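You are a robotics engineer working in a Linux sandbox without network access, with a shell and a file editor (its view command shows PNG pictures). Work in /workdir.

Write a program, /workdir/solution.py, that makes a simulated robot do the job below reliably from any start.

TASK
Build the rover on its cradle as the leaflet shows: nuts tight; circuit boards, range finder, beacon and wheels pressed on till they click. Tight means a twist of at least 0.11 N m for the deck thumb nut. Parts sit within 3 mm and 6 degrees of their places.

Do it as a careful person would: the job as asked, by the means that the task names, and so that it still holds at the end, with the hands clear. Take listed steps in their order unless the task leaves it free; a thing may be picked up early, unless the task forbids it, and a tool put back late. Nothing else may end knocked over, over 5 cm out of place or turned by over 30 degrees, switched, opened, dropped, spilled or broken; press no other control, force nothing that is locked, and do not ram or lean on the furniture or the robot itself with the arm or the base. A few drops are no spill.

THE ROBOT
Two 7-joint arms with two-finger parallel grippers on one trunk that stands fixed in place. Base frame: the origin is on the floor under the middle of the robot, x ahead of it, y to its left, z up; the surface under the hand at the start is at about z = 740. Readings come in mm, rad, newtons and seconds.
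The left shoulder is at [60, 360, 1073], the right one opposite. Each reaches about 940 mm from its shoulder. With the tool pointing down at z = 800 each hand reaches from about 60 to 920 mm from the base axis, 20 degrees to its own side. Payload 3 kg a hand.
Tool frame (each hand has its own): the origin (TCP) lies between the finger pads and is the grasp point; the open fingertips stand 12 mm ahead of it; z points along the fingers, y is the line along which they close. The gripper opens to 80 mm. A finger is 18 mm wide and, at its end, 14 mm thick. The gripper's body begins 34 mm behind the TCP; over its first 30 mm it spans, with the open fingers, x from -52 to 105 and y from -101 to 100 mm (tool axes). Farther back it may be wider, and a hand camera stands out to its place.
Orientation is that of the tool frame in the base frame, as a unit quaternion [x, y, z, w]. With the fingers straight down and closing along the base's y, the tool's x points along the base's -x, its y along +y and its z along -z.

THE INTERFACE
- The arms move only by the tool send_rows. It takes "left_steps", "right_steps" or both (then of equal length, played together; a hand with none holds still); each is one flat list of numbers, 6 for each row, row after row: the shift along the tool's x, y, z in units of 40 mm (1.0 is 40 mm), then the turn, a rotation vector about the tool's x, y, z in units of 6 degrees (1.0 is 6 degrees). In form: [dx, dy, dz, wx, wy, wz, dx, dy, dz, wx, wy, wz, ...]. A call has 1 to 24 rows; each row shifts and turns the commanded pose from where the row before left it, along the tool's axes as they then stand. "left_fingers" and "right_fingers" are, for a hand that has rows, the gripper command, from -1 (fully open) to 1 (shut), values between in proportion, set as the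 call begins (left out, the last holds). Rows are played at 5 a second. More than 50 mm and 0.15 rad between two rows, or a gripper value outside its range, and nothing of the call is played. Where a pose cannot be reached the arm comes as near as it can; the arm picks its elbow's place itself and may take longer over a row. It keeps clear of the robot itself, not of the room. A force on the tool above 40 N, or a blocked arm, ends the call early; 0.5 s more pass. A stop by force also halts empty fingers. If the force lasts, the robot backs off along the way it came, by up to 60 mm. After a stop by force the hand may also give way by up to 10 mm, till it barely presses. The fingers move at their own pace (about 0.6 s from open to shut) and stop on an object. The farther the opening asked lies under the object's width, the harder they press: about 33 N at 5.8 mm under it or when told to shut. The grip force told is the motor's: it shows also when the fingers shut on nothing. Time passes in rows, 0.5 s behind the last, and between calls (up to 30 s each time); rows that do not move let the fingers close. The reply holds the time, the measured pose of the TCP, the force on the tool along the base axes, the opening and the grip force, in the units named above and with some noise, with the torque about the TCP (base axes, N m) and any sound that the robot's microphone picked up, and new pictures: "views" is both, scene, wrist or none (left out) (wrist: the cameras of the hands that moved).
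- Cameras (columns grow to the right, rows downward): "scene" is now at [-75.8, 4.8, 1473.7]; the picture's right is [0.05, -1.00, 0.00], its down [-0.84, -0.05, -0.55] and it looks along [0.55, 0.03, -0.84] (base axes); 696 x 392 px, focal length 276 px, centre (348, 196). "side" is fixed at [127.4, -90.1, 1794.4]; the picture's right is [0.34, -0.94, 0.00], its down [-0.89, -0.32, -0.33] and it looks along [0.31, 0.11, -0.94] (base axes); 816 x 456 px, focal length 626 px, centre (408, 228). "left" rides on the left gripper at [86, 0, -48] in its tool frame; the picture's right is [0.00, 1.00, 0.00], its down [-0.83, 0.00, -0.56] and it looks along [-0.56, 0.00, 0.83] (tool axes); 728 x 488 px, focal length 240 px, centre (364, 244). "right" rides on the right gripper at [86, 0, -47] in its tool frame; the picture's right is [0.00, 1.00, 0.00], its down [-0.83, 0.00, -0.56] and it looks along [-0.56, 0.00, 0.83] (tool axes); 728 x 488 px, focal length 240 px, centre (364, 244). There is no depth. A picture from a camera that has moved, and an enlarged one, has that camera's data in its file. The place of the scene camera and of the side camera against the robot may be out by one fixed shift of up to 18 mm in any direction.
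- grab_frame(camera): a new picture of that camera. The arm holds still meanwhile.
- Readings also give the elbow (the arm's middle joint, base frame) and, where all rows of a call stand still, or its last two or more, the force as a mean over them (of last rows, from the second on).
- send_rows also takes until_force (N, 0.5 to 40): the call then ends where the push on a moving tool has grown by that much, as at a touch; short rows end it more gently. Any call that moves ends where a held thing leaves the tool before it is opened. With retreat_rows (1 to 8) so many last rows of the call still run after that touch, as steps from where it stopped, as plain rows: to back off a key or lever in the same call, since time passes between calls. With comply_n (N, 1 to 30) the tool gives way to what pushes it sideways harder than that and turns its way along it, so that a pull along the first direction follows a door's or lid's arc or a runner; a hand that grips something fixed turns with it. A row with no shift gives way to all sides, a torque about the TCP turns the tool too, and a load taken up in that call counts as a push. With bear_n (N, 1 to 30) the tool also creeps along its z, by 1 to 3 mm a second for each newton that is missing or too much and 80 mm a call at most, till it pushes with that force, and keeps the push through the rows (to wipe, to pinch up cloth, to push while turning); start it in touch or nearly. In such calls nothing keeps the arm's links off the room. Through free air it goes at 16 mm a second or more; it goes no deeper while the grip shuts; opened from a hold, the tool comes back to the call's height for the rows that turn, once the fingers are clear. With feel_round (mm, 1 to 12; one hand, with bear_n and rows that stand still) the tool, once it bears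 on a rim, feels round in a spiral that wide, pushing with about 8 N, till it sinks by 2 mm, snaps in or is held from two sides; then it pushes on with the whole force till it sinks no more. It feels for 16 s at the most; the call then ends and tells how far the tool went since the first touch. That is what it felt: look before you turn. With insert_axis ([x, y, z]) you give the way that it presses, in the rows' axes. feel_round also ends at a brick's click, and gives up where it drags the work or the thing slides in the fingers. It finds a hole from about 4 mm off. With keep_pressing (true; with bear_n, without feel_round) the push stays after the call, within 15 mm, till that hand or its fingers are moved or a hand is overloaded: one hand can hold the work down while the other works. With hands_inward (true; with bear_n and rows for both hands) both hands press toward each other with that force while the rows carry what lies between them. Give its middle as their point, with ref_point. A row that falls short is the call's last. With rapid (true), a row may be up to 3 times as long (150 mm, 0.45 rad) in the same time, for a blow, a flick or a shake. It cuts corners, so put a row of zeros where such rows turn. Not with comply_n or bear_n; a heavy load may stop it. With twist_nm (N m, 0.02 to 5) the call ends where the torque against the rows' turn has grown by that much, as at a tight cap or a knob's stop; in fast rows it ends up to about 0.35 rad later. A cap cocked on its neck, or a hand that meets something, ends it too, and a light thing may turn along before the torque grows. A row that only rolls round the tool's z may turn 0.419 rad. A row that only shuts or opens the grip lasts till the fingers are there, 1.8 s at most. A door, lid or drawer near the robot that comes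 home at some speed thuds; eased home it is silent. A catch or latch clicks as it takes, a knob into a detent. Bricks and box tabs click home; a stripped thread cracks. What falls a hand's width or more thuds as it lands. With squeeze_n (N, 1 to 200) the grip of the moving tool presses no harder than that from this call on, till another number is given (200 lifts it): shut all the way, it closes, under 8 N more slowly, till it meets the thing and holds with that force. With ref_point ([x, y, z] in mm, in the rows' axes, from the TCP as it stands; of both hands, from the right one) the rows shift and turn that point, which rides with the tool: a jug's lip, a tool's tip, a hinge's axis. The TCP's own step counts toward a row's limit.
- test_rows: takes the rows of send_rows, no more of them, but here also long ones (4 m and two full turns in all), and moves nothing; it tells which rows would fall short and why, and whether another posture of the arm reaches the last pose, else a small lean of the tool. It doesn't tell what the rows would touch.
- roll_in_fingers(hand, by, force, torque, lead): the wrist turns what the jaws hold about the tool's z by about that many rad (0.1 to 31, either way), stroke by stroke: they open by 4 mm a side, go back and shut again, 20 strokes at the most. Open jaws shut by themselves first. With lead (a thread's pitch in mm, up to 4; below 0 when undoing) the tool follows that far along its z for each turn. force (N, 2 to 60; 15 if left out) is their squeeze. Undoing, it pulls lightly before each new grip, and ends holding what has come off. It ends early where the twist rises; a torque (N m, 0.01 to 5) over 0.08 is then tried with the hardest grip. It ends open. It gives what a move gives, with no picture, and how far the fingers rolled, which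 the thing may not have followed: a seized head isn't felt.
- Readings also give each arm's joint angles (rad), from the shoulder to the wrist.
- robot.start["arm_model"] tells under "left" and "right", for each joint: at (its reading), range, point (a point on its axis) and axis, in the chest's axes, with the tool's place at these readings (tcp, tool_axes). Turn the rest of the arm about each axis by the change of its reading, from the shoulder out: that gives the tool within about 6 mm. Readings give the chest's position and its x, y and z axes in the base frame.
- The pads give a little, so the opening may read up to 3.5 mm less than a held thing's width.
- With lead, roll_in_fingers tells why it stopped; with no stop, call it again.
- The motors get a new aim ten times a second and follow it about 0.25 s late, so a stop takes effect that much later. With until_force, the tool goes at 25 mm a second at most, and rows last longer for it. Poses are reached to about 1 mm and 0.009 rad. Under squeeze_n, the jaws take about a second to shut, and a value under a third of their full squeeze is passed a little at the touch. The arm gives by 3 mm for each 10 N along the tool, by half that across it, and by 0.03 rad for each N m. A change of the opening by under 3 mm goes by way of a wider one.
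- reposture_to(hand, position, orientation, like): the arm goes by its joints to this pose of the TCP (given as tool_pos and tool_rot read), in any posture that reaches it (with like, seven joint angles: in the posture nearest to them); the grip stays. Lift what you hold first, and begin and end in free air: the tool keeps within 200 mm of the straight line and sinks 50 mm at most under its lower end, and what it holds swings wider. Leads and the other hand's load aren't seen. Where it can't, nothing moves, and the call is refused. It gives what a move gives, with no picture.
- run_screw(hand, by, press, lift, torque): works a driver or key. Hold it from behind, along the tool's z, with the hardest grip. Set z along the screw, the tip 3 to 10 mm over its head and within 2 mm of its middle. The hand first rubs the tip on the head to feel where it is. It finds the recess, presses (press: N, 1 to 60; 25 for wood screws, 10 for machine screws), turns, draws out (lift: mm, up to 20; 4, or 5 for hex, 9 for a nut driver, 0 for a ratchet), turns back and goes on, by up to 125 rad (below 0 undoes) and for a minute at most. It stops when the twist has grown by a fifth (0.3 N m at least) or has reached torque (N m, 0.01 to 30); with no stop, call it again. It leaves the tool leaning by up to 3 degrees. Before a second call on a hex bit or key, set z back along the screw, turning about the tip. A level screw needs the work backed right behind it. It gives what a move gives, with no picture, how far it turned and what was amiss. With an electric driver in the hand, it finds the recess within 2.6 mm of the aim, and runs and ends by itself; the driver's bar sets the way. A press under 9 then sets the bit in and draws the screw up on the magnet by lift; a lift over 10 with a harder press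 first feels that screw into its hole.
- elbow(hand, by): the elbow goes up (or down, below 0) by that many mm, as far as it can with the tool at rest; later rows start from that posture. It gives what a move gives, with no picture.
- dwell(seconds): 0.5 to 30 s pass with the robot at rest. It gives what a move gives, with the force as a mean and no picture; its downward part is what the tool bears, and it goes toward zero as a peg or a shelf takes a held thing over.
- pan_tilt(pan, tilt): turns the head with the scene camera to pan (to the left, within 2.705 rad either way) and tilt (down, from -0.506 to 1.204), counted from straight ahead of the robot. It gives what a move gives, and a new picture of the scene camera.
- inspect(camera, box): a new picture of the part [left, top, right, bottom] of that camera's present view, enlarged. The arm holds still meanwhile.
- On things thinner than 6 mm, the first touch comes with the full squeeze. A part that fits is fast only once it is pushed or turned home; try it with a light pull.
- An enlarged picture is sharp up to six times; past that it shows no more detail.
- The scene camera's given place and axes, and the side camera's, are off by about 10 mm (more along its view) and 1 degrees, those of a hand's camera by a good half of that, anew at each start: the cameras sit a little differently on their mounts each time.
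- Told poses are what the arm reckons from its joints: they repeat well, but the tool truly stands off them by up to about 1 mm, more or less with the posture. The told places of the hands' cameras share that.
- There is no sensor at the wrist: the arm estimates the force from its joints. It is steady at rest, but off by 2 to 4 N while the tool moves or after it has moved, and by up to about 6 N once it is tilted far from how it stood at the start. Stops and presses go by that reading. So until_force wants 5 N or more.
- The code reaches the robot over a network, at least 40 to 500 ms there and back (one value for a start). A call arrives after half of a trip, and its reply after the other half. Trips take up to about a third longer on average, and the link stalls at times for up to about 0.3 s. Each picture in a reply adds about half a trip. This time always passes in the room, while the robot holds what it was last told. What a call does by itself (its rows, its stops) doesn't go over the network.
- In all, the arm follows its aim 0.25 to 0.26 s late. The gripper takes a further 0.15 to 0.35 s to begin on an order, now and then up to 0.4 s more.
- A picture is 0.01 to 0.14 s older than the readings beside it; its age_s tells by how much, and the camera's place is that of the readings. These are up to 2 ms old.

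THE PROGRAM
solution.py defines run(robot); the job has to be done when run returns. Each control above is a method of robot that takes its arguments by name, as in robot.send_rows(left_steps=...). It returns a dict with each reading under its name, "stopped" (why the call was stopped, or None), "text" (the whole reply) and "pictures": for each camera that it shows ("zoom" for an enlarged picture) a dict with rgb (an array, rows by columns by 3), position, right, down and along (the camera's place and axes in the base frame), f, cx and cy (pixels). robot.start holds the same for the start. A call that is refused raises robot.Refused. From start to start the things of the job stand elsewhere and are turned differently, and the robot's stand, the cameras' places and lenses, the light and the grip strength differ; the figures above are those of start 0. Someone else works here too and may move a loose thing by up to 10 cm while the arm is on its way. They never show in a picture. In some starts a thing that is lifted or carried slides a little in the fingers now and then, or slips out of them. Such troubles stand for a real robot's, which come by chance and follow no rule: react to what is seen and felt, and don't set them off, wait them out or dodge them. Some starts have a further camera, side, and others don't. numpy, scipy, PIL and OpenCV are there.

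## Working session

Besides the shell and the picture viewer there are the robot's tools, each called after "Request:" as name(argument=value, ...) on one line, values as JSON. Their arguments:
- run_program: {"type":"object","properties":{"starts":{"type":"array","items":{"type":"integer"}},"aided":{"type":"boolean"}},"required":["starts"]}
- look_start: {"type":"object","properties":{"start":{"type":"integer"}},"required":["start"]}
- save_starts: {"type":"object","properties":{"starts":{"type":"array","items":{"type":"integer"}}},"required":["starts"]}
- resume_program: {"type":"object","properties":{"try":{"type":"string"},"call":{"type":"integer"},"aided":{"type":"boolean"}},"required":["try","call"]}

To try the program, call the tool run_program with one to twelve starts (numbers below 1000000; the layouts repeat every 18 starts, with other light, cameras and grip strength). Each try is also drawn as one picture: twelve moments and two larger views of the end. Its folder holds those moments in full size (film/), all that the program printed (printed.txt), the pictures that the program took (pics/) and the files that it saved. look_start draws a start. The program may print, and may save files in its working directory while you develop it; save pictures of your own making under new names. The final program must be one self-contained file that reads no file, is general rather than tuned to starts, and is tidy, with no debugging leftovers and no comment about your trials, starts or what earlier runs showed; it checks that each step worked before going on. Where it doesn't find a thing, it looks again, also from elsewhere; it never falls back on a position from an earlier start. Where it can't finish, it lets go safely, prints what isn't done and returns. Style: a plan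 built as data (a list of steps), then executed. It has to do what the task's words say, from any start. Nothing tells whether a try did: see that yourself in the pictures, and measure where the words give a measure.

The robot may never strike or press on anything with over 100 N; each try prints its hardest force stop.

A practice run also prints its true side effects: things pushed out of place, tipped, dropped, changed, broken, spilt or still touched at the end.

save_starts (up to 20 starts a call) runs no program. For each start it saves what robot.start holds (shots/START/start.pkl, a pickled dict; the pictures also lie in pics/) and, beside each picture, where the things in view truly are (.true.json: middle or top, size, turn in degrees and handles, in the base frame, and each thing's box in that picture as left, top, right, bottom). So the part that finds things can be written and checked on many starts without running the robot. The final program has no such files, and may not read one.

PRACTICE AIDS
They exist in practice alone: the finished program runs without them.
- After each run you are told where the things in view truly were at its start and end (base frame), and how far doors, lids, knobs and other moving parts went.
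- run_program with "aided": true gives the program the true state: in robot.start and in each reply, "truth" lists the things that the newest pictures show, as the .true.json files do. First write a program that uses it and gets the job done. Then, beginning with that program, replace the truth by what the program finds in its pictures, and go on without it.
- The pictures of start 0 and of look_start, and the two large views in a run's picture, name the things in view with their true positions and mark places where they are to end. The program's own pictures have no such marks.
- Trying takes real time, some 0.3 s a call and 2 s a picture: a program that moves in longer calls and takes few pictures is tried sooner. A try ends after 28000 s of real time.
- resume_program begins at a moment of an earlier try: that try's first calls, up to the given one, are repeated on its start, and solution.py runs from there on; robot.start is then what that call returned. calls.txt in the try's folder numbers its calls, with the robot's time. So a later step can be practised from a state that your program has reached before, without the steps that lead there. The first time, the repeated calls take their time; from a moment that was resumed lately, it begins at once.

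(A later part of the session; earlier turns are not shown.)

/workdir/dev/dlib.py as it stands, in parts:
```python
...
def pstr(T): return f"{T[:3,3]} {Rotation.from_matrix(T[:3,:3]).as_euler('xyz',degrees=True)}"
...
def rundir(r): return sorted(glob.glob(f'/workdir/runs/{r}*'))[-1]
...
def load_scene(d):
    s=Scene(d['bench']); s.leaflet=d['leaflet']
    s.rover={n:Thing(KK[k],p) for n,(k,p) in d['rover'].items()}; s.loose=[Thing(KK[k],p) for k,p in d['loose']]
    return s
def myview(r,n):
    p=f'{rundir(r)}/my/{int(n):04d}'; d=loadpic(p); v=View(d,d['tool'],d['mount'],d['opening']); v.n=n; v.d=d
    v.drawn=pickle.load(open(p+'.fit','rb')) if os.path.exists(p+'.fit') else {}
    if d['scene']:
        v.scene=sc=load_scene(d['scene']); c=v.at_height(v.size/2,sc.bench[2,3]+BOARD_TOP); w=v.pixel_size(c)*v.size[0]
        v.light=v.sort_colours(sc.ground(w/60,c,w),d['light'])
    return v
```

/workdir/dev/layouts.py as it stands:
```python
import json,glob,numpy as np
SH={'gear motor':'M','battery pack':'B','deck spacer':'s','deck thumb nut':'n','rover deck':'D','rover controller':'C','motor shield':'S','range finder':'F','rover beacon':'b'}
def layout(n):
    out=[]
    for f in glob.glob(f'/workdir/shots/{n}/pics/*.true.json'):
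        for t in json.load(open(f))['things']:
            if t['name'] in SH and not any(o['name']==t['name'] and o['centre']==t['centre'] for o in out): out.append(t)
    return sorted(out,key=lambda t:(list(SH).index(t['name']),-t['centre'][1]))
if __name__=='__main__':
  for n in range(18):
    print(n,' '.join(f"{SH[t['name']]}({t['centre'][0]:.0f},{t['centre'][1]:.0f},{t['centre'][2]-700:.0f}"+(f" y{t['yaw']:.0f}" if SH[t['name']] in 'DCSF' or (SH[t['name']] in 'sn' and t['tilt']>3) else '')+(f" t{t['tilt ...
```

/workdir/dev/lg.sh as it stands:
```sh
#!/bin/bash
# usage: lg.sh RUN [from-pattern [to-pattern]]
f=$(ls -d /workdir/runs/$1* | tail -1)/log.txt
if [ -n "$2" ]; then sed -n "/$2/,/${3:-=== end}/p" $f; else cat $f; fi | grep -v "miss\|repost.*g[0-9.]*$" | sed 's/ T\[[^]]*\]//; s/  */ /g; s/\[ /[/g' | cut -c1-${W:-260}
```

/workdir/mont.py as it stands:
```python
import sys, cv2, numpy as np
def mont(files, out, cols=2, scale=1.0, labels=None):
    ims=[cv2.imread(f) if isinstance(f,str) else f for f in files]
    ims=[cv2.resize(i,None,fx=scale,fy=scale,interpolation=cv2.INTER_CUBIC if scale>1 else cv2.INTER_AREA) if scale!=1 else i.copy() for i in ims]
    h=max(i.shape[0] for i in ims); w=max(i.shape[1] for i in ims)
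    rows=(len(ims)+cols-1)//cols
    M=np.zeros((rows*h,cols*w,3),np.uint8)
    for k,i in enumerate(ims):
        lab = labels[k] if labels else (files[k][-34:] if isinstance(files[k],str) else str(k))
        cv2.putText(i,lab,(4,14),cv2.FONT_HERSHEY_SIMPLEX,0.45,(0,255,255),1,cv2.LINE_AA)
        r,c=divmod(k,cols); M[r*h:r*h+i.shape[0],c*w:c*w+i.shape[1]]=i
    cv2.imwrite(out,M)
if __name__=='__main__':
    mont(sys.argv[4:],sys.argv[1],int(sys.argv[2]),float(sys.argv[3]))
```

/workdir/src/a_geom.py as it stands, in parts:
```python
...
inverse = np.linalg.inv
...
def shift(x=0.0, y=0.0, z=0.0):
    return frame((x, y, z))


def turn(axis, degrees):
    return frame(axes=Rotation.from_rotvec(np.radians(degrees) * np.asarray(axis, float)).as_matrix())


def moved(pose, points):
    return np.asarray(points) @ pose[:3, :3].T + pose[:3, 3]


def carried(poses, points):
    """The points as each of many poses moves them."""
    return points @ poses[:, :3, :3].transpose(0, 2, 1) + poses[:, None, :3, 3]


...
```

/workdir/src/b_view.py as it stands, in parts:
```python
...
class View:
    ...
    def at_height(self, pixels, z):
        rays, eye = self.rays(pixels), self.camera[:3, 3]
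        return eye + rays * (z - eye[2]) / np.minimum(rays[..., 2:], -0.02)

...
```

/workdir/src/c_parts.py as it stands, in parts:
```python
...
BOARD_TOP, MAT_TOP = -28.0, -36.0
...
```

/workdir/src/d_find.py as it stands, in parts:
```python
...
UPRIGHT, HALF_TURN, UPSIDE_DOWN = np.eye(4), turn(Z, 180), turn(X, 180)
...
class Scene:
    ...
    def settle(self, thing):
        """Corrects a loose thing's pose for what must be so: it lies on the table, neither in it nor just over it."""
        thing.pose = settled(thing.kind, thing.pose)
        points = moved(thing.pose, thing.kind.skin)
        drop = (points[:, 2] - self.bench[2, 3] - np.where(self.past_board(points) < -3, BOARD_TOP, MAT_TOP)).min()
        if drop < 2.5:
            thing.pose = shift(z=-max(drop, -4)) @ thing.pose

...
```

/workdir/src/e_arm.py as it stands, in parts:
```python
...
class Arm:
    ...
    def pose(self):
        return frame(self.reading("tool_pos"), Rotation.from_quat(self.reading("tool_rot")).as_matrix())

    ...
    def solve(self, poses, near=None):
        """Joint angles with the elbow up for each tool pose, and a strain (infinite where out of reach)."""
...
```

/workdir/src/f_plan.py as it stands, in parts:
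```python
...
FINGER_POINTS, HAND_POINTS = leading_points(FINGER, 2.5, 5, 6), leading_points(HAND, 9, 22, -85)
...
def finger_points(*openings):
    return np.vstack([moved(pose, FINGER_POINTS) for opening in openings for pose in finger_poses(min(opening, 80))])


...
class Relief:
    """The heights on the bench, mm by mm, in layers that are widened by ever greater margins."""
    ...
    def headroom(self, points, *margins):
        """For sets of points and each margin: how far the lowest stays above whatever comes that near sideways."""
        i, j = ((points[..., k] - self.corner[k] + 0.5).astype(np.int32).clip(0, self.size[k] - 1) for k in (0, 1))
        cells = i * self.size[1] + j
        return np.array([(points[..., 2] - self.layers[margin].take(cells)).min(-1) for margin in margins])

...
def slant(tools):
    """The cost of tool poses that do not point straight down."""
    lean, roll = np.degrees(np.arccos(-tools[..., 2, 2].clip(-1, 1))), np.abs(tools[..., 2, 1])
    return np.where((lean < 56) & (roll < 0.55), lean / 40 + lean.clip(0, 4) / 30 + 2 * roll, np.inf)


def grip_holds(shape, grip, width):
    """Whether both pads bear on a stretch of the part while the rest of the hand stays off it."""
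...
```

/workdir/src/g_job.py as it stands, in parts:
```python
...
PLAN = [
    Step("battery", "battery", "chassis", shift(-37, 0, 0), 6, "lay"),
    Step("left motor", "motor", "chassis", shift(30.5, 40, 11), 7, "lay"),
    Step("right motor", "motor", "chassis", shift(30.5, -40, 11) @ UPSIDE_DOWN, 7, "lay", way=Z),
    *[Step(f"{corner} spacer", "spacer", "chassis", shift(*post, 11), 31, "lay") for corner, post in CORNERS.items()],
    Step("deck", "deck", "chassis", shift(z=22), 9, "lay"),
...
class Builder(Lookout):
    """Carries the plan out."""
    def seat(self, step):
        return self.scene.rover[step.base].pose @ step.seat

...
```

```bash
cd /workdir; W=200 dev/lg.sh 014_start9 '=== rear right spacer' '=== front left' | cut -c1-230 | head -70
```

```text
=== rear right spacer after call 107 real 264s cpu 33s
 plan right spacer direct=True w=11 take [691.89 86.89 769.49] [-180. 0. -178.6] leave [656.45 -89.85 797.41] [179.8 -0.1 165.1] q=[0.42 0.71 0. 1.78 0.01 0.65 0.68] 0.6s
#110 151s send_r r 1 {'right_fingers': 0.55} -> [692.0, 87.0, 879.5] F[-2.6, 0.2, 0.8] w18.4 g0.1
 spot spacer v[111] | 0.51 [689.92 87.01 761.29] [-0. 0. 1.9]
 plan right spacer direct=True w=11 take [689.92 87.01 772.3 ] [-180. 0. -178.1] leave [656.45 -89.85 797.41] [179.8 -0.1 165.1] q=[0.42 0.71 0. 1.78 0.01 0.65 0.68] 0.4s
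#112 153s send_r r 3 -> [689.4, 86.3, 812.5] F[-2.0, 1.5, 0.0] w18.4 g0.0
 refit spacer v[111, 113] s=0.59 d=[0.77 -0.17 -1.61] [-0.1 0.3 1.1]
#114 155s send_r r 1 -> [691.4, 87.1, 793.1] F[-1.6, 0.1, -0.6] w18.4 g0.2
#115 156s send_r r 1 {'until_force': 8} -> [689.9, 87.7, 770.0] F[-1.9, -0.6, -0.4] w18.4 g0.2
#116 157s send_r r 1 {'right_fingers': 1.0} -> [690.0, 87.7, 770.3] F[-1.6, 0.3, -0.6] w11.0 g21.8
#117 158s send_r r 3 -> [689.8, 86.9, 829.8] F[-1.8, 0.5, -1.7] w11.0 g22.1
#119 161s send_r r 1 -> [655.8, -89.6, 867.9] F[-3.4, 0.4, -0.7] w11.0 g21.8
 refit spacer v[120] s=0.43 d=[0.37 -0.08 0.48] [0.2 0.3 -0.1]
 rover v[120] s=0.49 d=[-0.72 -0.46 -0.32] [-0.3 0. 0.2] at [579.67 -50.3 775.29] [-0.1 0. 0.2]
 refit chassis v[120] s=0.54 d=[-0.12 0.11 -0.01] [0.1 0. -0.1]
#121 163s send_r r 2 -> [654.1, -90.3, 834.8] F[-3.5, -0.6, -1.5] w11.0 g22.1
 refit spacer v[122] s=0.44 d=[-0.01 0.02 -0.02] [-0.3 0.4 -0.1]
 rover v[120, 122] s=0.46 d=[-0.06 0.3 0.13] [-0.1 -0. -0.1] at [579.5 -49.88 775.41] [-0.2 0. -0. ]
 refit chassis v[120, 122] s=0.49 d=[-0.16 0.13 -0.11] [0.2 -0.2 -0.1]
#123 164s send_r r 1 -> [654.3, -89.7, 831.3] F[-3.1, -1.4, -1.6] w11.0 g22.0
#124 166s send_r r 19 {'until_force': 8} -> [654.8, -89.3, 826.4] F[-3.9, 0.3, -0.3] w10.8 g22.3 STOP<row 6 (right hand): the force on the tool changed by as much as was asked>
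 short 29.85 off [0.77 0.5 0. ] [0. -0. 0.]
#125 184s send_r r 5 {'bear_n': 10, 'insert_axis': [0.01, -0.01, 1.0], 'feel_round': 3} -> [651.8, -90.0, 810.1] F[-0.1, 1.7, 5.0] w10.8 g22.6 the right tool went since the first touch: [-2.8, -0.8, -
 short 13.56 off [-2.26 -0.22 -0.01] [-0.9 0.2 1.2]
#126 185s send_r r 6 -> [649.4, -91.4, 829.2] F[-3.6, -0.1, -0.6] w10.8 g21.9
#127 186s send_r r 2 -> [654.5, -89.7, 867.3] F[-1.7, 1.4, -2.6] w10.8 g21.9
 refit spacer v[128] s=0.46 d=[-0.07 0.04 -0.11] [1.1 1.6 -0. ]
 rover v[128] s=0.49 d=[-2.43 -1.56 0.3 ] [0.1 -0. -0.3] at [576.91 -51.3 775.6 ] [0.2 -0.1 -0.4]
 refit chassis v[128] s=0.54 d=[0.51 0.21 -0.05] [0.2 0. -0.1]
#129 188s send_r r 2 -> [652.2, -91.6, 835.2] F[-2.4, 1.9, -1.1] w10.8 g21.5
 refit spacer v[130] s=0.46 d=[-0.07 -0.06 0.02] [0.1 0.1 0.1]
 rover v[128, 130] s=0.48 d=[-0.07 -0.1 0.31] [0.2 0.3 0. ] at [577.35 -51.19 775.86] [0.6 0.2 -0.5]
 refit chassis v[128, 130] s=0.52 d=[0.25 0.04 -0.15] [0. 0. -0.]
#131 189s send_r r 1 -> [651.9, -92.6, 830.7] F[-2.1, 0.5, -0.6] w10.8 g22.0
#132 192s send_r r 19 {'until_force': 8} -> [651.7, -91.5, 810.5] F[-2.5, -2.0, -0.8] w10.8 g22.0 STOP<row 13 (right hand): the force on the tool changed by as much as was asked>
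 short 14.31 off [-0.41 0.26 -0. ] [-0.2 -0.2 -0.1]
#133 201s send_r r 5 {'bear_n': 10, 'insert_axis': [0.04, 0.01, 1.0], 'feel_round': 3} -> [652.6, -90.6, 810.0] F[-4.2, 2.4, -0.8] w10.8 g22.1 the right tool went since the first touch: [0.7, 0.5, 0.0
 short 13.79 off [0.49 1.16 0.02] [-0.3 0.4 0.2]
#134 203s send_r r 6 -> [652.9, -90.7, 833.6] F[-2.4, 0.0, -0.5] w10.8 g21.8
#135 204s send_r r 2 -> [652.2, -91.9, 866.7] F[-1.7, 2.2, -1.9] w10.8 g22.3
 refit spacer v[136] s=0.43 d=[0.02 0.01 -0.05] [-0.2 0.3 -0.1]
 rover v[136] s=0.51 d=[0.89 0.16 0.25] [-0.3 0.7 0.4] at [578.5 -50.99 775.95] [0.4 0.9 -0.1]
 refit chassis v[136] s=0.64 d=[-0.19 -0.12 0.02] [-0.1 0. -0.1]
#137 205s send_r r 2 -> [654.0, -90.9, 834.3] F[-3.6, 1.1, -0.7] w10.8 g22.1
 refit spacer v[138] s=0.47 d=[-0.02 0.05 0.01] [-0.2 0.1 -0. ]
 rover v[136, 138] s=0.53 d=[-0.02 0.02 0.46] [-0.2 0.2 -0.1] at [578.29 -51.09 776.43] [0.1 1.1 -0.2]
 refit chassis v[136, 138] s=0.63 d=[-0.23 0.01 0.06] [-0. -0.1 -0.1]
#139 206s send_r r 1 -> [653.8, -91.5, 831.1] F[-3.5, 1.0, -0.3] w10.8 g21.9
#140 208s send_r r 19 {'until_force': 8} -> [653.5, -91.1, 827.1] F[-4.4, 1.1, 0.3] w10.8 g22.2 STOP<row 5 (right hand): the force on the tool changed by as much as was asked>
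 short 30.76 off [0.11 0.22 0. ] [-0.1 0.3 -0.4]
#141 211s send_r r 5 {'bear_n': 10, 'insert_axis': [0.04, -0.0, 1.0], 'feel_round': 3} -> [652.7, -91.3, 810.0] F[-4.1, 1.3, 0.9] w10.8 g22.0 the right tool went since the first touch: [-0.6, -0.1, -1
 short 13.65 off [-0.39 -0.01 0.02] [-0.6 0.7 -0.4]
#142 213s send_r r 6 -> [653.3, -91.7, 832.7] F[-2.5, 1.5, -1.7] w10.8 g22.1
 !! TROUBLE the part does not go in
#143 214s send_r r 2 -> [653.5, -90.9, 876.6] F[-3.1, 3.7, -0.3] w10.8 g22.0
#145 217s send_r r 2 -> [689.2, 87.0, 789.9] F[-1.0, 0.4, -1.0] w10.8 g21.5
 refit spacer v[146] s=0.51 d=[-0.25 -0.06 0.08] [-0.1 -0. -0.2]
#147 221s send_r r 13 {'until_force': 6} -> [689.1, 86.8, 769.1] F[-3.2, 0.1, -0.3] w10.8 g21.9 STOP<row 13 (right hand): the force on the tool changed by as much as was asked>
#148 222s send_r r 1 {'right_fingers': 0.6} -> [689.1, 86.8, 769.1] F[-3.5, 0.0, -0.1] w15.8 g0.2
#149 223s send_r r 2 -> [688.8, 87.0, 814.2] F[-1.0, 0.6, 0.4] w15.8 g0.0
 plan right spacer direct=True w=11 take [690.2 86.8 769.81] [180. 0. -178.] leave [654.19 -91.57 797.09] [-179.8 -1. 164.7] q=[0.42 0.71 0. 1.78 0.01 0.67 0.68] 0.3s
#151 226s send_r r 1 {'right_fingers': 0.55} -> [690.4, 86.9, 879.8] F[-3.9, 0.6, -0.9] w17.9 g0.1
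 spot spacer v[152] | 0.49 [689.68 87.08 761.33] [-0. -0.1 1.4]
 plan right spacer direct=True w=11 take [689.64 87.06 772.43] [-180. 0. -176.] leave [654.19 -91.57 797.09] [179.9 -1. 179.7] q=[0.42 0.71 0. 1.78 0.01 0.67 0.42] 0.4s
#153 228s send_r r 3 -> [689.3, 86.9, 812.7] F[-3.7, 0.7, -1.0] w17.9 g0.1
 refit spacer v[152, 154] s=0.59 d=[0.99 -0.02 -2.14] [-0.1 0.2 -1.5]
#155 229s send_r r 1 -> [690.5, 87.2, 791.8] F[-3.1, 0.2, 0.1] w17.9 g0.1
#156 230s send_r r 1 {'until_force': 8} -> [690.5, 86.9, 770.9] F[-3.5, 0.2, 0.5] w17.9 g0.0
#157 232s send_r r 1 {'right_fingers': 1.0} -> [690.2, 87.0, 770.7] F[-3.8, 0.9, 0.6] w10.6 g21.8
#158 233s send_r r 3 -> [690.6, 87.2, 829.9] F[-3.6, 0.0, 0.7] w10.6 g21.8
```

```bash
cd /workdir; for r in 014_start4 014_start5 014_start11 014_start9; do echo $r; grep -h "spot spacer" runs/$r/log.txt | sed 's/  */ /g; s/\[ /[/g; s/\.[0-9]*\]/]/g' | cut -c1-330 | head -1;  done; grep -h "spot spacer\|TROUBLE" runs/014_start5/log.txt | sed 's/  */ /g; s/\[ /[/g' | cut -c1-250 | head -30
```

```text
014_start4
 spot spacer v[16, 17] | 0.50 [346.66 -461.84 755] [-162. 83.3 -69. ] | 0.49 [311.69 -12.9 752] [0.2 0.1 4] | 0.48 [355.76 6.27 760] [0.9 0.3 0] | 0.47 [319.78 -208.34 752] [-0.1 -0.1 -2] | 0.42 [482.46 -44.34 760] [0.8 0.5 1] | 0.39 [346.64 -448.41 755] [-165.2 82.2 -71]
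014_start5
 spot spacer v[16, 17] | 0.53 [541.57 230.92 752] [0. 0.2 -5] | 0.53 [396.18 -415.83 755] [138.8 84.4 -129] | 0.51 [417.6 -15.98 760] [1. -0.3 1] | 0.50 [372.38 128.61 750] [0.9 3.2 1] | 0.48 [396.38 -461.14 755] [-165.6 82.2 -71] | 0.43 [517.09 126.23 760] [-0.4 -0.3 -1]
014_start11
 spot spacer v[16, 17] | 0.49 [296.27 -266.41 756] [138.4 84.7 -130. ] | 0.46 [265.67 -7.03 752] [-0. 0.1 5] | 0.42 [296.44 -311.42 756] [21.5 84.9 108] | 0.42 [556.43 186.97 760] [-0.3 0.4 -3. ] | 0.40 [364.42 189.53 760] [-0.5 -0.4 4] | 0.37 [299.37 -97.88 760] [-1.2 -0.1 -4]
014_start9
 spot spacer v[16, 17] | 0.56 [578.04 321.78 751] [-0.3 0.2 -5] | 0.53 [421.19 74.37 760. ] [0.9 -0.6 0] | 0.51 [691.89 86.89 758] [1. 0.7 1] | 0.43 [619.86 65.83 760. ] [2.8 3.3 3. ] | 0.37 [395.71 -360.76 755] [-30.5 84.5 56]
 spot spacer v[16, 17] | 0.53 [541.57 230.92 752.54] [0. 0.2 -5.5] | 0.53 [396.18 -415.83 755.72] [138.8 84.4 -129.8] | 0.51 [417.6 -15.98 760.55] [1. -0.3 1.6] | 0.50 [372.38 128.61 750.11] [0.9 3.2 1.5] | 0.48 [396.38 -461.14 755.85] [-165.6 82.2 -
 !! TROUBLE the part has moved
 spot spacer v[97] | 0.50 [416.15 -16.04 758.51] [-0. 0.8 -2.2]
 spot spacer v[117]
 spot spacer v[118] | 0.45 [393.59 -467.99 761.11] [68. 71.3 159.2]
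 spot spacer v[121] | 0.40 [392.5 -466.99 760.61] [88.8 89.6 178.9]
 spot spacer v[124]
 spot spacer v[125]
 !! TROUBLE the part is not where it was
 spot spacer v[130, 131] | 0.54 [541.59 231.84 750.45] [0.3 -0.2 1. ] | 0.53 [395.52 -415.91 753.59] [155.6 85.7 -113. ] | 0.51 [395.73 -461.84 753.71] [163.2 84.3 -104.7] | 0.51 [371.92 128.81 748.33] [0.9 1.4 4.1] | 0.42 [516.89 126.54 758.45] [-0.
 spot spacer v[144]
 spot spacer v[145]
 !! TROUBLE the part is not where it was
 spot spacer v[150, 151] | 0.53 [541.66 231.78 750.45] [-0.6 -0. -4.3] | 0.52 [372.16 128.96 748.6 ] [0.4 1.5 5.2] | 0.52 [395.83 -462.1 753.67] [162.8 82.9 -104. ] | 0.52 [395.62 -415.86 753.61] [129.8 87.5 -139.8] | 0.49 [516.28 128.03 758.45] [6.7
 spot spacer v[164] | 0.34 [393.63 -463.8 761.3 ] [-175.8 88.6 -85.8]
 spot spacer v[167]
 spot spacer v[168]
 !! TROUBLE the part is not where it was
 spot spacer v[173, 174] | 0.55 [541.49 232.09 750.44] [0.4 0.3 2.2] | 0.54 [395.35 -415.98 753.67] [150.4 86. -118. ] | 0.53 [371.7 129.12 748.5 ] [0.7 2.7 3.1] | 0.48 [395.53 -461.81 753.72] [163.9 83. -102.8] | 0.44 [516.99 126.76 758.46] [-0.2 -0
 spot spacer v[187]
 spot spacer v[188] | 0.45 [393.73 -468.46 764.22] [65.8 81.2 156.1]
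 spot spacer v[191]
 spot spacer v[192]
 !! TROUBLE the part is not where it was
 spot spacer v[197, 198] | 0.54 [541.42 231.51 750.45] [-0.4 0.1 -3.5] | 0.53 [395.49 -415.82 753.66] [154. 86. -114.8] | 0.53 [371.81 128.77 748.59] [0.5 2.3 0.6] | 0.46 [395.54 -461.97 753.55] [38.4 87. 127.7] | 0.42 [516.86 126.3 758.44] [-0.5 -0.
 spot spacer v[211]
 spot spacer v[212] | 0.45 [393.43 -468.41 764.15] [61.8 74.7 152.9]
 spot spacer v[215]
 spot spacer v[218]
 spot spacer v[219]
```

```bash
cd /workdir; cat dev/ov.py; cat dev/dlib.py | head -80; python3 dev/ov.py 014_start5 118 121 
```

```text
# usage: ov.py RUN n1 n2 ... [-r raw] [-g gain] [-s scale] [-c cols] -> v/ov.png
exec(open('/workdir/dev/dlib.py').read())
import argparse
ap=argparse.ArgumentParser(); ap.add_argument('run'); ap.add_argument('ns',nargs='+'); ap.add_argument('-r',action='store_true'); ap.add_argument('-g',type=float,default=1.5); ap.add_argument('-s',type=float,default=1.0); ap.add_argument('-c',type=int,default=2); ap.add_argument('-o',default='v/ov.png')
A=ap.parse_args()
def rundir(r): return sorted(glob.glob(f'/workdir/runs/{r}*'))[-1]
K=dict(KINDS,chassis=FRAME); ims=[]
for n in A.ns:
    r=A.run
    if ':' in n: r,n=n.split(':')
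    p=f'{rundir(r)}/my/{int(n):04d}'; d=loadpic(p); v=View(d,d['tool'],d['mount'],d['opening'])
    dr=pickle.load(open(p+'.fit','rb')) if os.path.exists(p+'.fit') else {}
    img=(255*(v.rgb[...,::-1]/255.)**(1/A.g)).astype(np.uint8)
    if not A.r:
        items=[(K[k].shape,T) for k,T in dr.values()]
        for it in items+v.hand[1:]:
            v.hiders=[x for x in v.hand+items if x is not it]; img=draw(v,[it],img)
    cv2.putText(img,str(n),(4,16),0,.6,(255,255,255)); ims.append(cv2.resize(img,None,fx=A.s,fy=A.s,interpolation=cv2.INTER_AREA) if A.s!=1 else img)
h,w=max(i.shape[0] for i in ims),max(i.shape[1] for i in ims); c=min(A.c,len(ims)); out=np.zeros((h*-(-len(ims)//c),w*c,3),np.uint8)
for k,i in enumerate(ims): out[k//c*h:k//c*h+i.shape[0],k%c*w:k%c*w+i.shape[1]]=i
cv2.imwrite(A.o,out)
import os,sys,pickle,glob,json,time
os.environ['OMP_NUM_THREADS']='1'; os.environ['OPENBLAS_NUM_THREADS']='1'
sys.path.insert(0,'/workdir')
from mont import mont
for f in sorted(glob.glob('/workdir/src/[a-z]_*.py')): exec(compile(open(f).read(),f,'exec'))
np.set_printoptions(precision=2,suppress=True,linewidth=200)
def told(d): 
    return frame(d['position'],Rotation.from_matrix(np.array([d['right'],d['down'],d['along']]).T).as_matrix())
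def loadpic(path):
    d=pickle.load(open(path+'.pkl','rb')); d['rgb']=cv2.imread(path+'.png')[...,::-1].copy(); return d
def draw(view,items,img=None,up=1,gain=1.0):
    img=(view.rgb[...,::-1].astype(np.float32)*gain).clip(0,255).astype(np.uint8) if img is None else img
    if up!=1: img=cv2.resize(img,None,fx=up,fy=up,interpolation=cv2.INTER_CUBIC)
    img=np.ascontiguousarray(img)
    for shape,pose in items:
        e=Edges(view,shape,pose,1)
        if not e.count: continue
        w=e.match(np.zeros((1,6)),.2)[1][0]
        for p,k in zip(view.project(e.points),w):
            q=(p+.5)*up-.5
            img[int(round(q[1])),int(round(q[0]))]=(0,255,0) if k>.4 else (255,0,255)
    return img

def pstr(T): return f"{T[:3,3]} {Rotation.from_matrix(T[:3,:3]).as_euler('xyz',degrees=True)}"
def loadview(path,mount=MOUNT,**k):
    d=loadpic(path); v=View(d,d['tool'],mount,d['opening'],**k); v.name=path; return v
RUNS=sorted(glob.glob('/workdir/runs/008_*'),key=lambda p:int(p.split('start')[-1]))
exec(open('/workdir/dev/layouts.py').read().split("if __name__")[0])
def truth_chassis(r):
    L=layout(int(r.split('start')[-1])%18); m=[t['centre'] for t in L if t['name']=='gear motor']
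    return shift(round((m[0][0]+49)/10)*10,round((m[0][1]+m[1][1])/20)*10,775.8)
def mounts(): return pickle.load(open('/workdir/dev/mounts.pkl','rb'))
GROUND=np.dstack([lattice(np.arange(-225,200,5.),np.arange(-600,600,5.)),np.full((240,85),-32.)]).reshape(-1,3)
def colourmap(v):
    cols=np.array([(90,150,200),(130,110,80),(0,0,0),(0,230,255),(0,120,255),(0,0,220),(0,200,0),(255,60,0),(255,255,255),(170,170,170)],np.float32)
    t=v.table[:,:10]; c=cols[t.argmax(1)]; w=t.max(1,keepdims=True).clip(0,.7)/.7
    return (c*w+(1-w)*np.array([255,0,255])).astype(np.uint8)[v.codes]
def rundir(r): return sorted(glob.glob(f'/workdir/runs/{r}*'))[-1]
KK=dict(KINDS,chassis=FRAME)
def load_scene(d):
    s=Scene(d['bench']); s.leaflet=d['leaflet']
    s.rover={n:Thing(KK[k],p) for n,(k,p) in d['rover'].items()}; s.loose=[Thing(KK[k],p) for k,p in d['loose']]
    return s
def myview(r,n):
    p=f'{rundir(r)}/my/{int(n):04d}'; d=loadpic(p); v=View(d,d['tool'],d['mount'],d['opening']); v.n=n; v.d=d
    v.drawn=pickle.load(open(p+'.fit','rb')) if os.path.exists(p+'.fit') else {}
    if d['scene']:
        v.scene=sc=load_scene(d['scene']); c=v.at_height(v.size/2,sc.bench[2,3]+BOARD_TOP); w=v.pixel_size(c)*v.size[0]
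        v.light=v.sort_colours(sc.ground(w/60,c,w),d['light'])
    return v
```

View /workdir/v/ov.png

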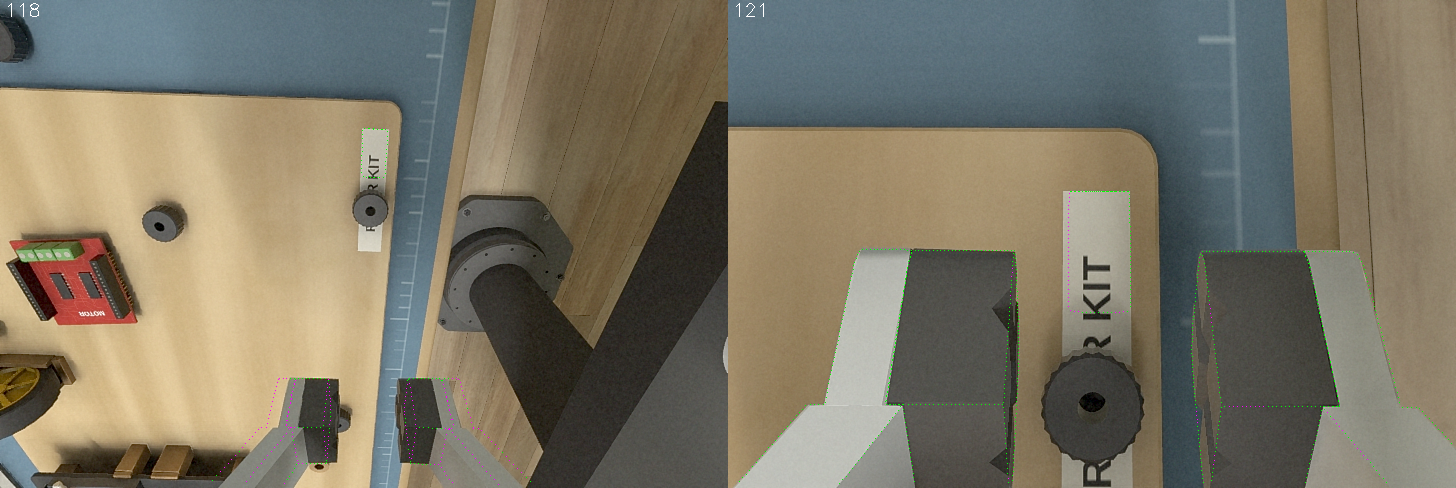

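```bash
cd /workdir; grep -n "" runs/014_start5/log.txt | sed -n '/#114 /,/#127 /p' | cut -c1-220; python3 - <<'E'
exec(open('/workdir/dev/dlib.py').read())
for n in (117,118,121):
    v=myview('014_start5',n); print(n,v.opening,v.f,v.centre,v.size, pstr(v.tool))
v=myview('014_start5',118); sc=v.scene
print(moved(inverse(sc.bench), v.at_height(np.array([(361,128),(389,128),(381,252),(358,251)]),sc.bench[2,3]+BOARD_TOP)))
v=myview('014_start5',121)
print(moved(inverse(sc.bench), v.at_height(np.array([(1063-728,191),(1130-728,191),(1131-728,480),(1063-728,480)]),sc.bench[2,3]+BOARD_TOP)))
E
```

```text
117 23.5 1029.3 [342.1 329.1] [728 488] [ 396.2 -415.1  875.7] [-179.9   -4.2  -88.2]
118 23.5 343.9 [357.1 271.4] [728 488] [ 396.2 -415.1  875.7] [-179.9   -4.2  -88.2]
121 17.5 1080.6 [345.5 -84.5] [728 488] [ 394.  -459.4  878. ] [179.98 -47.83 -89.92]
[[-179.65 -327.98  -28.  ]
 [-194.   -328.43  -28.  ]
 [-194.49 -257.64  -28.  ]
 [-180.35 -257.84  -28.  ]]
[[-180.07 -328.46  -28.  ]
 [-194.12 -328.51  -28.  ]
 [-193.8  -273.28  -28.  ]
 [-180.39 -273.22  -28.  ]]
```

```bash
cd /workdir; grep -n "#11[0-9] \|#12[0-9] \|v\[11[0-9]\|v\[12[0-9]" runs/014_start5/log.txt | cut -c1-220; python3 dev/ov.py 014_start5 117 118 -s 0.8
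```

```text
185:#110 173s send_r r 19 {'until_force': 8} -> [656.8, -109.9, 828.1] F[-1.2, -0.3, 1.5] T[0.06, -0.12, 0.0] w10.6 g39.4 STOP<row 4 (right hand): the force on the tool changed by as much as was asked>
188:#111 178s send_r r 5 {'bear_n': 10, 'insert_axis': [-0.01, -0.02, 1.0], 'feel_round': 3} -> [656.3, -110.1, 798.4] F[-0.5, 0.4, 3.1] T[-0.05, -0.06, -0.08] w10.6 g39.6 the right tool went since the first touch: [-0.3
190:#112 179s send_r r 1 {'right_fingers': 0.6} -> [656.3, -110.1, 798.3] F[-0.7, 0.2, 1.7] T[0.02, -0.07, -0.11] w15.6 g0.1
191:#113 180s send_r r 2  -> [656.2, -111.2, 842.9] F[-1.1, -0.4, 0.8] T[-0.02, -0.06, -0.12] w15.6 g0.1
193:   rover v[114] s=0.61 d=[-0.1  -0.11 -0.03] [-0.1  0.  -0.2] at [ 579.61 -150.04  775.7 ] [0.  0.6 0.2]
194:   refit chassis v[114] s=0.64 d=[-0.02 -0.02  0.01] [-0.1  0.   0. ]
195:   refit spacer v[114] s=0.71 d=[0.07 0.25 0.81] [ 0.2 -0.3 -0.1]
199:#115 186s repost r   -> [396.2, -415.1, 875.7] F[0.4, -0.1, 1.1] T[0.1, 0.01, -0.07] w15.6 g0.2
200:#116 188s send_r r 1 {'right_fingers': 0.55} -> [396.2, -415.1, 875.7] F[0.2, -0.2, 1.4] T[0.12, -0.06, -0.07] w23.5 g1.7
201:   spot spacer v[117]
202:   spot spacer v[118] | 0.45 [ 393.59 -467.99  761.11] [ 68.   71.3 159.2]
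204:#119 193s repost r   -> [394.3, -459.5, 878.1] F[1.7, 0.1, 2.7] T[0.13, 0.0, -0.18] w17.5 g0.0
205:#120 194s send_r r 1 {'right_fingers': 0.55} -> [394.0, -459.4, 878.0] F[1.6, 0.0, 2.5] T[0.12, 0.02, -0.15] w17.5 g0.1
206:   spot spacer v[121] | 0.40 [ 392.5  -466.99  760.61] [ 88.8  89.6 178.9]
208:#122 200s repost r   -> [393.3, -473.4, 882.5] F[-1.3, -1.9, 2.0] T[0.08, -0.08, -0.22] w17.5 g0.0
209:#123 201s send_r r 1 {'right_fingers': 0.55} -> [392.5, -473.3, 882.4] F[-1.2, -2.1, 2.4] T[0.14, -0.05, -0.25] w17.5 g0.1
210:   spot spacer v[124]
211:   spot spacer v[125]
213:#126 206s repost r   -> [400.6, -400.2, 1180.2] F[0.5, 0.9, -0.3] T[-0.07, -0.01, -0.15] w17.5 g0.0
214:#127 210s repost l   -> [548.6, 139.7, 1072.0] F[0.8, -0.8, 1.6] T[0.09, 0.25, -0.03] w79.9 g0.0
215:#128 212s send_r l 1 {'left_fingers': -1.0} -> [548.6, 140.0, 1072.1] F[0.6, -1.4, 1.5] T[0.25, 0.2, 0.01] w79.9 g0.0
```

View /workdir/v/ov.png

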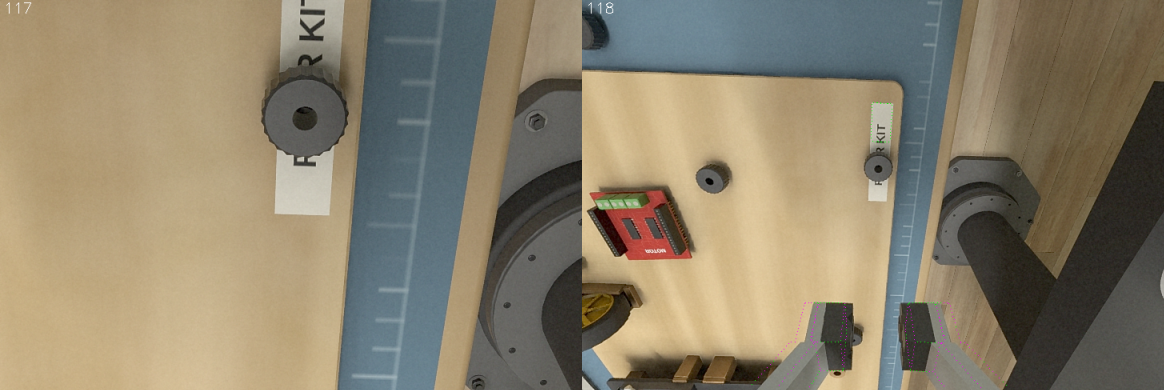

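```bash
cd /workdir; cat dev/t_plan.py | head -70; W=200 dev/lg.sh 014_start4 '=== left wheel' | head -8
```

```text
exec(open('/workdir/dev/dlib.py').read())
L=pickle.load(open('dev/labels.pkl','rb'))
CODE=dict(D='deck',W='wheel',S='shield',B='battery',C='controller',M='motor',b='beacon',F='finder',n='nut',s='spacer')
class R: pass
ims=[]
def diag(b,th):
    kind=th.kind; rel=Relief(b.scene,[th]); out=[]
    for hold,w,ds in kind.holds:
        for flip,lean,d in itertools.product((UPRIGHT,HALF_TURN),LEANS,ds):
            T=th.pose@kind.spins@hold@flip@turn(Y,180+lean)@shift(z=-d); T=T[np.isfinite(slant(T))]
            if not len(T): continue
            f=rel.headroom(carried(T,finger_points(w,w+PICK_SPARE)),1)[0]; h=rel.headroom(carried(T,HAND_POINTS),6)[0]
            out+=[(min(a-.6,(c-4)/3),a,c,lean,d,w,t) for a,c,t in zip(f,h,T)]
    out.sort(key=lambda o:-o[0])
    for o in out[:2]: print('      f %.1f h %.1f lean %d d %.1f w %d'%o[1:6],pstr(o[6]),[round(a.solve(o[6])[1][0],1) for a in b.arms])
    i,j=(th.centre[:2]-rel.corner).astype(int); im=((Relief(b.scene).layers[1][i-130:i+130,j-130:j+130]-735)*3).clip(0,255).astype(np.uint8); im=cv2.applyColorMap(im,cv2.COLORMAP_TURBO)
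    for p in moved(out[0][6],np.vstack([finger_points(out[0][5]+10),HAND_POINTS[HAND_POINTS[:,2]>-60]])): cv2.circle(im,(int(p[1]-rel.corner[1]-j+130),int(p[0]-rel.corner[0]-i+130)),0,(255,255,255))
    im=np.ascontiguousarray(im[::-1,::-1]); cv2.putText(im,f'{k} {kind.name}',(0,12),0,.5,(255,255,255)); cv2.imwrite(f'v/diag_{k}_{kind.name}.png',im)
for k in sys.argv[1:]:
    r=f'/workdir/runs/008_start{k}'; rb=R(); rb.start=pickle.load(open('shots/0/start.pkl','rb')); b=Builder(rb)
    C=truth_chassis(r); b.scene=sc=Scene(C); sc.leaflet=fit([(loadview(f'{r}/my/home_{a}',mounts()[r,a]),LEAFLET) for a in('left','right')],sc.leaflet,doubt(20,.5,.1,3),40)[0]
    sc.loose=[Thing(KINDS[CODE[c]],p) for c,p,t in L[r]]+[Thing(KINDS['wheel'],C@shift(60,150*s,2)@turn(X,90)) for s in SIDES]
    print('start',k,C[:3,3])
    for st in PLAN:
        th=[t for t in sc.loose if t.kind is st.kind]
        if not th: print('  missing',st.name); sc.rover[st.name]=Thing(st.kind,b.seat(st)); continue
        th=min(th,key=lambda t:np.linalg.norm(t.centre-b.seat(st)[:3,3]))
        for i in range(3):
            t0=time.time()
            try: th,m=b.choose(st); d=m.direct
            except Trouble as e: print('  FAIL',st.name,e,pstr(th.pose)); diag(b,th); break
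            a,c=m.start@m.grip,m.goal@m.grip
            if len(sys.argv)==2 or not d or tilt(c)>14 or time.time()-t0>3: print(f'  {st.name:18} {th.kind.name} {m.arm.name[0]} {d} w{m.width} take {a[:3,3].round()} t{tilt(a):.0f} leave {c[:3,3].round()} t{tilt(c):.0f} cam {np.degrees(np.arctan2(c[1,0],c[0,0])):.0f} {time.time()-t0:.1f}s')
            th.pose=m.goal
            if st.kind.slack and 5<tilt(th.pose)<25: th.pose=shift(*th.pose[:2,3],C[2,3]+BOARD_TOP)
            if d: break
        th=th if th.kind is st.kind else [t for t in sc.loose if t.kind is st.kind][0]; th.pose=b.seat(st); sc.loose.remove(th); sc.rover[st.name]=th
=== left wheel after call 316 real 1006s cpu 78s
 plan NONE wheel [590.4 -1.18 776.88] [-180. 90. -90.]
 plan NONE wheel [590.88 -299.24 776.94] [-180. 89.5 -90. ]
 !! TROUBLE no grip is within reach
 plan NONE wheel [590.4 -1.18 776.88] [-180. 90. -90.]
 plan NONE wheel [590.88 -299.24 776.94] [-180. 89.5 -90. ]
 !! TROUBLE no grip is within reach
 plan NONE wheel [590.4 -1.18 776.88] [-180. 90. -90.]
```

```bash
cd /workdir; cat >> dev/dlib.py <<'E'
class _R: pass
def builder_at(run,n):
    d=pickle.load(open(f'{rundir(run)}/state_{n}.pkl','rb')); rb=_R(); rb.start=d['start']; b=Builder(rb); b.scene=load_scene(d['scene'])
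    for a,(m,l) in zip(b.arms,d['arms']): a.mount,a.light=m,l
    return b
E
cat > dev/t.py <<'E'
exec(open('/workdir/dev/dlib.py').read())
b=builder_at('014_start4',316); st=PLAN[-2]; sc=b.scene
for n,t in sc.rover.items(): print(n,pstr(inverse(sc.bench)@t.pose))
th=[t for t in sc.loose if t.kind.name=='wheel'][0]; rel=Relief(sc,[th])
sc.settle(th); seat=b.seat(st); th.pose=max(th.pose, th.pose @ UPSIDE_DOWN, key=lambda pose: pose[:3, 2] @ seat[:3, 2])
print(pstr(th.pose),pstr(seat))
hold,w,ds=th.kind.holds[0]
for name,P in (('take',th.pose),('leave',seat)):
  for flip in (UPRIGHT,HALF_TURN):
    for lean in (-30,-20,-10,0,10,20,30):
        g=hold@flip@turn(Y,180+lean)@shift(z=-3); T=P@th.kind.spins@g; s=slant(T); T=T[[s.argmin()]]
        print(name,lean,pstr(T[0]),rel.headroom(carried(T,finger_points(w,w+5)),1,3,6).ravel(),rel.headroom(carried(T,HAND_POINTS),3,6,13).ravel(),grip_holds(th.shape,g,w),[round(a.solve(T[0])[1][0],1) for a in b.arms])
E
python3 dev/t.py
```

```text
chassis [-1.94 -2.29  0.17] [-0.05  0.41  0.26]
battery [-38.93  -2.1    0.41] [-0.07  0.14  0.02]
left motor [28.98 37.88 11.06] [ 0.56  0.46 -0.02]
right motor [ 28.6  -42.06  10.97] [179.83   0.39  -0.1 ]
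rear left spacer [73.92 37.57 11.15] [ 0.39 -0.69 14.83]
rear right spacer [ 74.3  -41.74  11.7 ] [  -0.2   -0.  -164.4]
front left spacer [-78.47  37.62  12.02] [  -0.15   -0.62 -179.57]
front right spacer [-78.47 -42.42  12.81] [ 0.35  0.38 60.31]
deck [-1.27 -1.87 21.95] [-0.17  0.16  0.15]
controller [-1.37 -1.98 31.57] [-0.08  0.48  0.06]
shield [-5.33 -1.95 43.25] [-0.05  0.01  0.02]
beacon [65.1  -2.02 26.84] [ -0.81  -2.51 -15.66]
range finder [-67.41  -1.9   26.02] [0.01 0.12 0.21]
[ 590.88 -299.24  776.94] [-180.     89.51  -90.04] [579.12 -87.39 786.42] [-89.44   0.46   0.1 ]
take -30 [ 590.88 -297.72  779.53] [180.    30.49  89.96] [18.52 18.52 13.52] [-36.11 -48.71 -54.14] True [np.float64(0.1), np.float64(inf)]
take -20 [ 590.88 -298.19  779.75] [180.    20.49  89.96] [18.94 18.94 13.94] [-17.61 -17.61 -30.  ] True [np.float64(0.3), np.float64(inf)]
take -10 [ 590.88 -298.69  779.89] [180.    10.49  89.96] [19.42 19.42 14.42] [2.69 0.54 0.54] True [np.float64(inf), np.float64(inf)]
take 0 [ 590.88 -299.21  779.94] [180.     0.49  89.96] [20.22 20.22 15.22] [23.48 23.47 14.8 ] True [np.float64(inf), np.float64(0.3)]
take 10 [ 590.88 -299.73  779.9 ] [180.    -9.51  89.96] [19.49 19.49 14.49] [27.61 22.38 10.17] True [np.float64(inf), np.float64(0.1)]
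take 20 [ 590.88 -300.24  779.77] [180.   -19.51  89.96] [18.97 18.97 13.97] [22.05 16.82  4.61] True [np.float64(inf), np.float64(0.2)]
take 30 [ 590.88 -300.72  779.55] [180.   -29.51  89.96] [18.56 18.56 13.56] [15.58 10.35 -1.86] True [np.float64(inf), np.float64(0.3)]
take -30 [ 590.88 -300.72  779.55] [-180.     29.51  -90.04] [18.56 18.56 13.56] [15.97 10.74 -1.47] True [np.float64(inf), np.float64(0.3)]
take -20 [ 590.88 -300.24  779.77] [-180.     19.51  -90.04] [18.97 18.97 13.97] [22.27 17.04  4.83] True [np.float64(inf), np.float64(0.2)]
take -10 [ 590.88 -299.73  779.9 ] [-180.      9.51  -90.04] [19.49 19.49 14.49] [27.79 22.55 10.34] True [np.float64(inf), np.float64(0.1)]
take 0 [ 590.88 -299.21  779.94] [-180.     -0.49  -90.04] [20.22 20.22 15.22] [32.3  27.07 14.86] True [np.float64(inf), np.float64(0.0)]
take 10 [ 590.88 -298.69  779.89] [-180.    -10.49  -90.04] [19.42 19.42 14.42] [30.63 25.39 13.18] True [np.float64(inf), np.float64(0.0)]
take 20 [ 590.88 -298.19  779.75] [-180.    -20.49  -90.04] [18.94 18.94 13.94] [25.66 20.43  8.22] True [np.float64(inf), np.float64(0.1)]
take 30 [ 590.88 -297.72  779.53] [-180.    -30.49  -90.04] [18.52 18.52 13.52] [19.69 14.45  2.24] True [np.float64(inf), np.float64(0.2)]
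leave -30 [579.13 -85.92 789.03] [-179.47   29.43   90.36] [-19.15 -20.39 -21.78] [ -9.31 -15.13 -26.28] True [np.float64(0.3), np.float64(inf)]
leave -20 [579.14 -86.4  789.24] [-179.51   19.44   90.26] [-19.05 -20.72 -21.57] [ 3.41 -0.99 -7.8 ] True [np.float64(0.1), np.float64(inf)]
leave -10 [579.14 -86.9  789.38] [-179.53    9.44   90.17] [-20.37 -21.72 -22.46] [14.77 12.14  8.4 ] True [np.float64(0.0), np.float64(inf)]
leave 0 [579.14 -87.42 789.42] [-179.54   -0.56   90.09] [ -1.   -22.15 -23.16] [ 1.63 -1.63 -3.24] True [np.float64(0.0), np.float64(inf)]
leave 10 [579.14 -87.94 789.36] [-179.53  -10.56   90.01] [-12.61 -21.36 -23.38] [-12.81 -13.07 -15.42] True [np.float64(0.0), np.float64(0.3)]
leave 20 [579.14 -88.45 789.22] [-179.51  -20.56   89.92] [-14.2  -18.88 -24.25] [-24.05 -24.05 -25.91] True [np.float64(0.0), np.float64(0.2)]
leave 30 [579.14 -88.92 789.  ] [-179.47  -30.56   89.83] [-14.47 -15.79 -23.44] [-35.26 -35.84 -35.84] True [np.float64(0.0), np.float64(0.4)]
leave -30 [579.14 -88.92 789.  ] [179.47  30.56 -90.17] [-14.47 -15.79 -23.44] [-24.78 -27.45 -34.94] True [np.float64(inf), np.float64(0.4)]
leave -20 [579.14 -88.45 789.22] [179.51  20.56 -90.08] [-14.2  -18.88 -24.25] [-14.49 -18.55 -25.91] True [np.float64(inf), np.float64(0.2)]
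leave -10 [579.14 -87.94 789.36] [179.53  10.56 -89.99] [-12.61 -21.36 -23.38] [  8.07  -0.28 -15.42] True [np.float64(inf), np.float64(0.1)]
leave 0 [579.14 -87.42 789.42] [179.54   0.56 -89.91] [ -1.   -22.15 -23.16] [14.3  11.73  6.63] True [np.float64(inf), np.float64(0.0)]
leave 10 [579.14 -86.9  789.38] [179.53  -9.44 -89.83] [-20.37 -21.72 -22.46] [20.45 18.34 15.14] True [np.float64(inf), np.float64(0.0)]
leave 20 [579.14 -86.4  789.24] [179.51 -19.44 -89.74] [-19.05 -20.72 -21.57] [27.2  26.47  6.93] True [np.float64(0.5), np.float64(0.0)]
leave 30 [579.13 -85.92 789.03] [179.47 -29.43 -89.64] [-19.15 -20.39 -21.78] [ 6.62  5.62 -4.89] True [np.float64(0.3), np.float64(0.1)]
```

```bash
cd /workdir; python3 dev/ov.py 014_start9 319 321 328 330 -r -s 0.9
```

```text
(no output)
```

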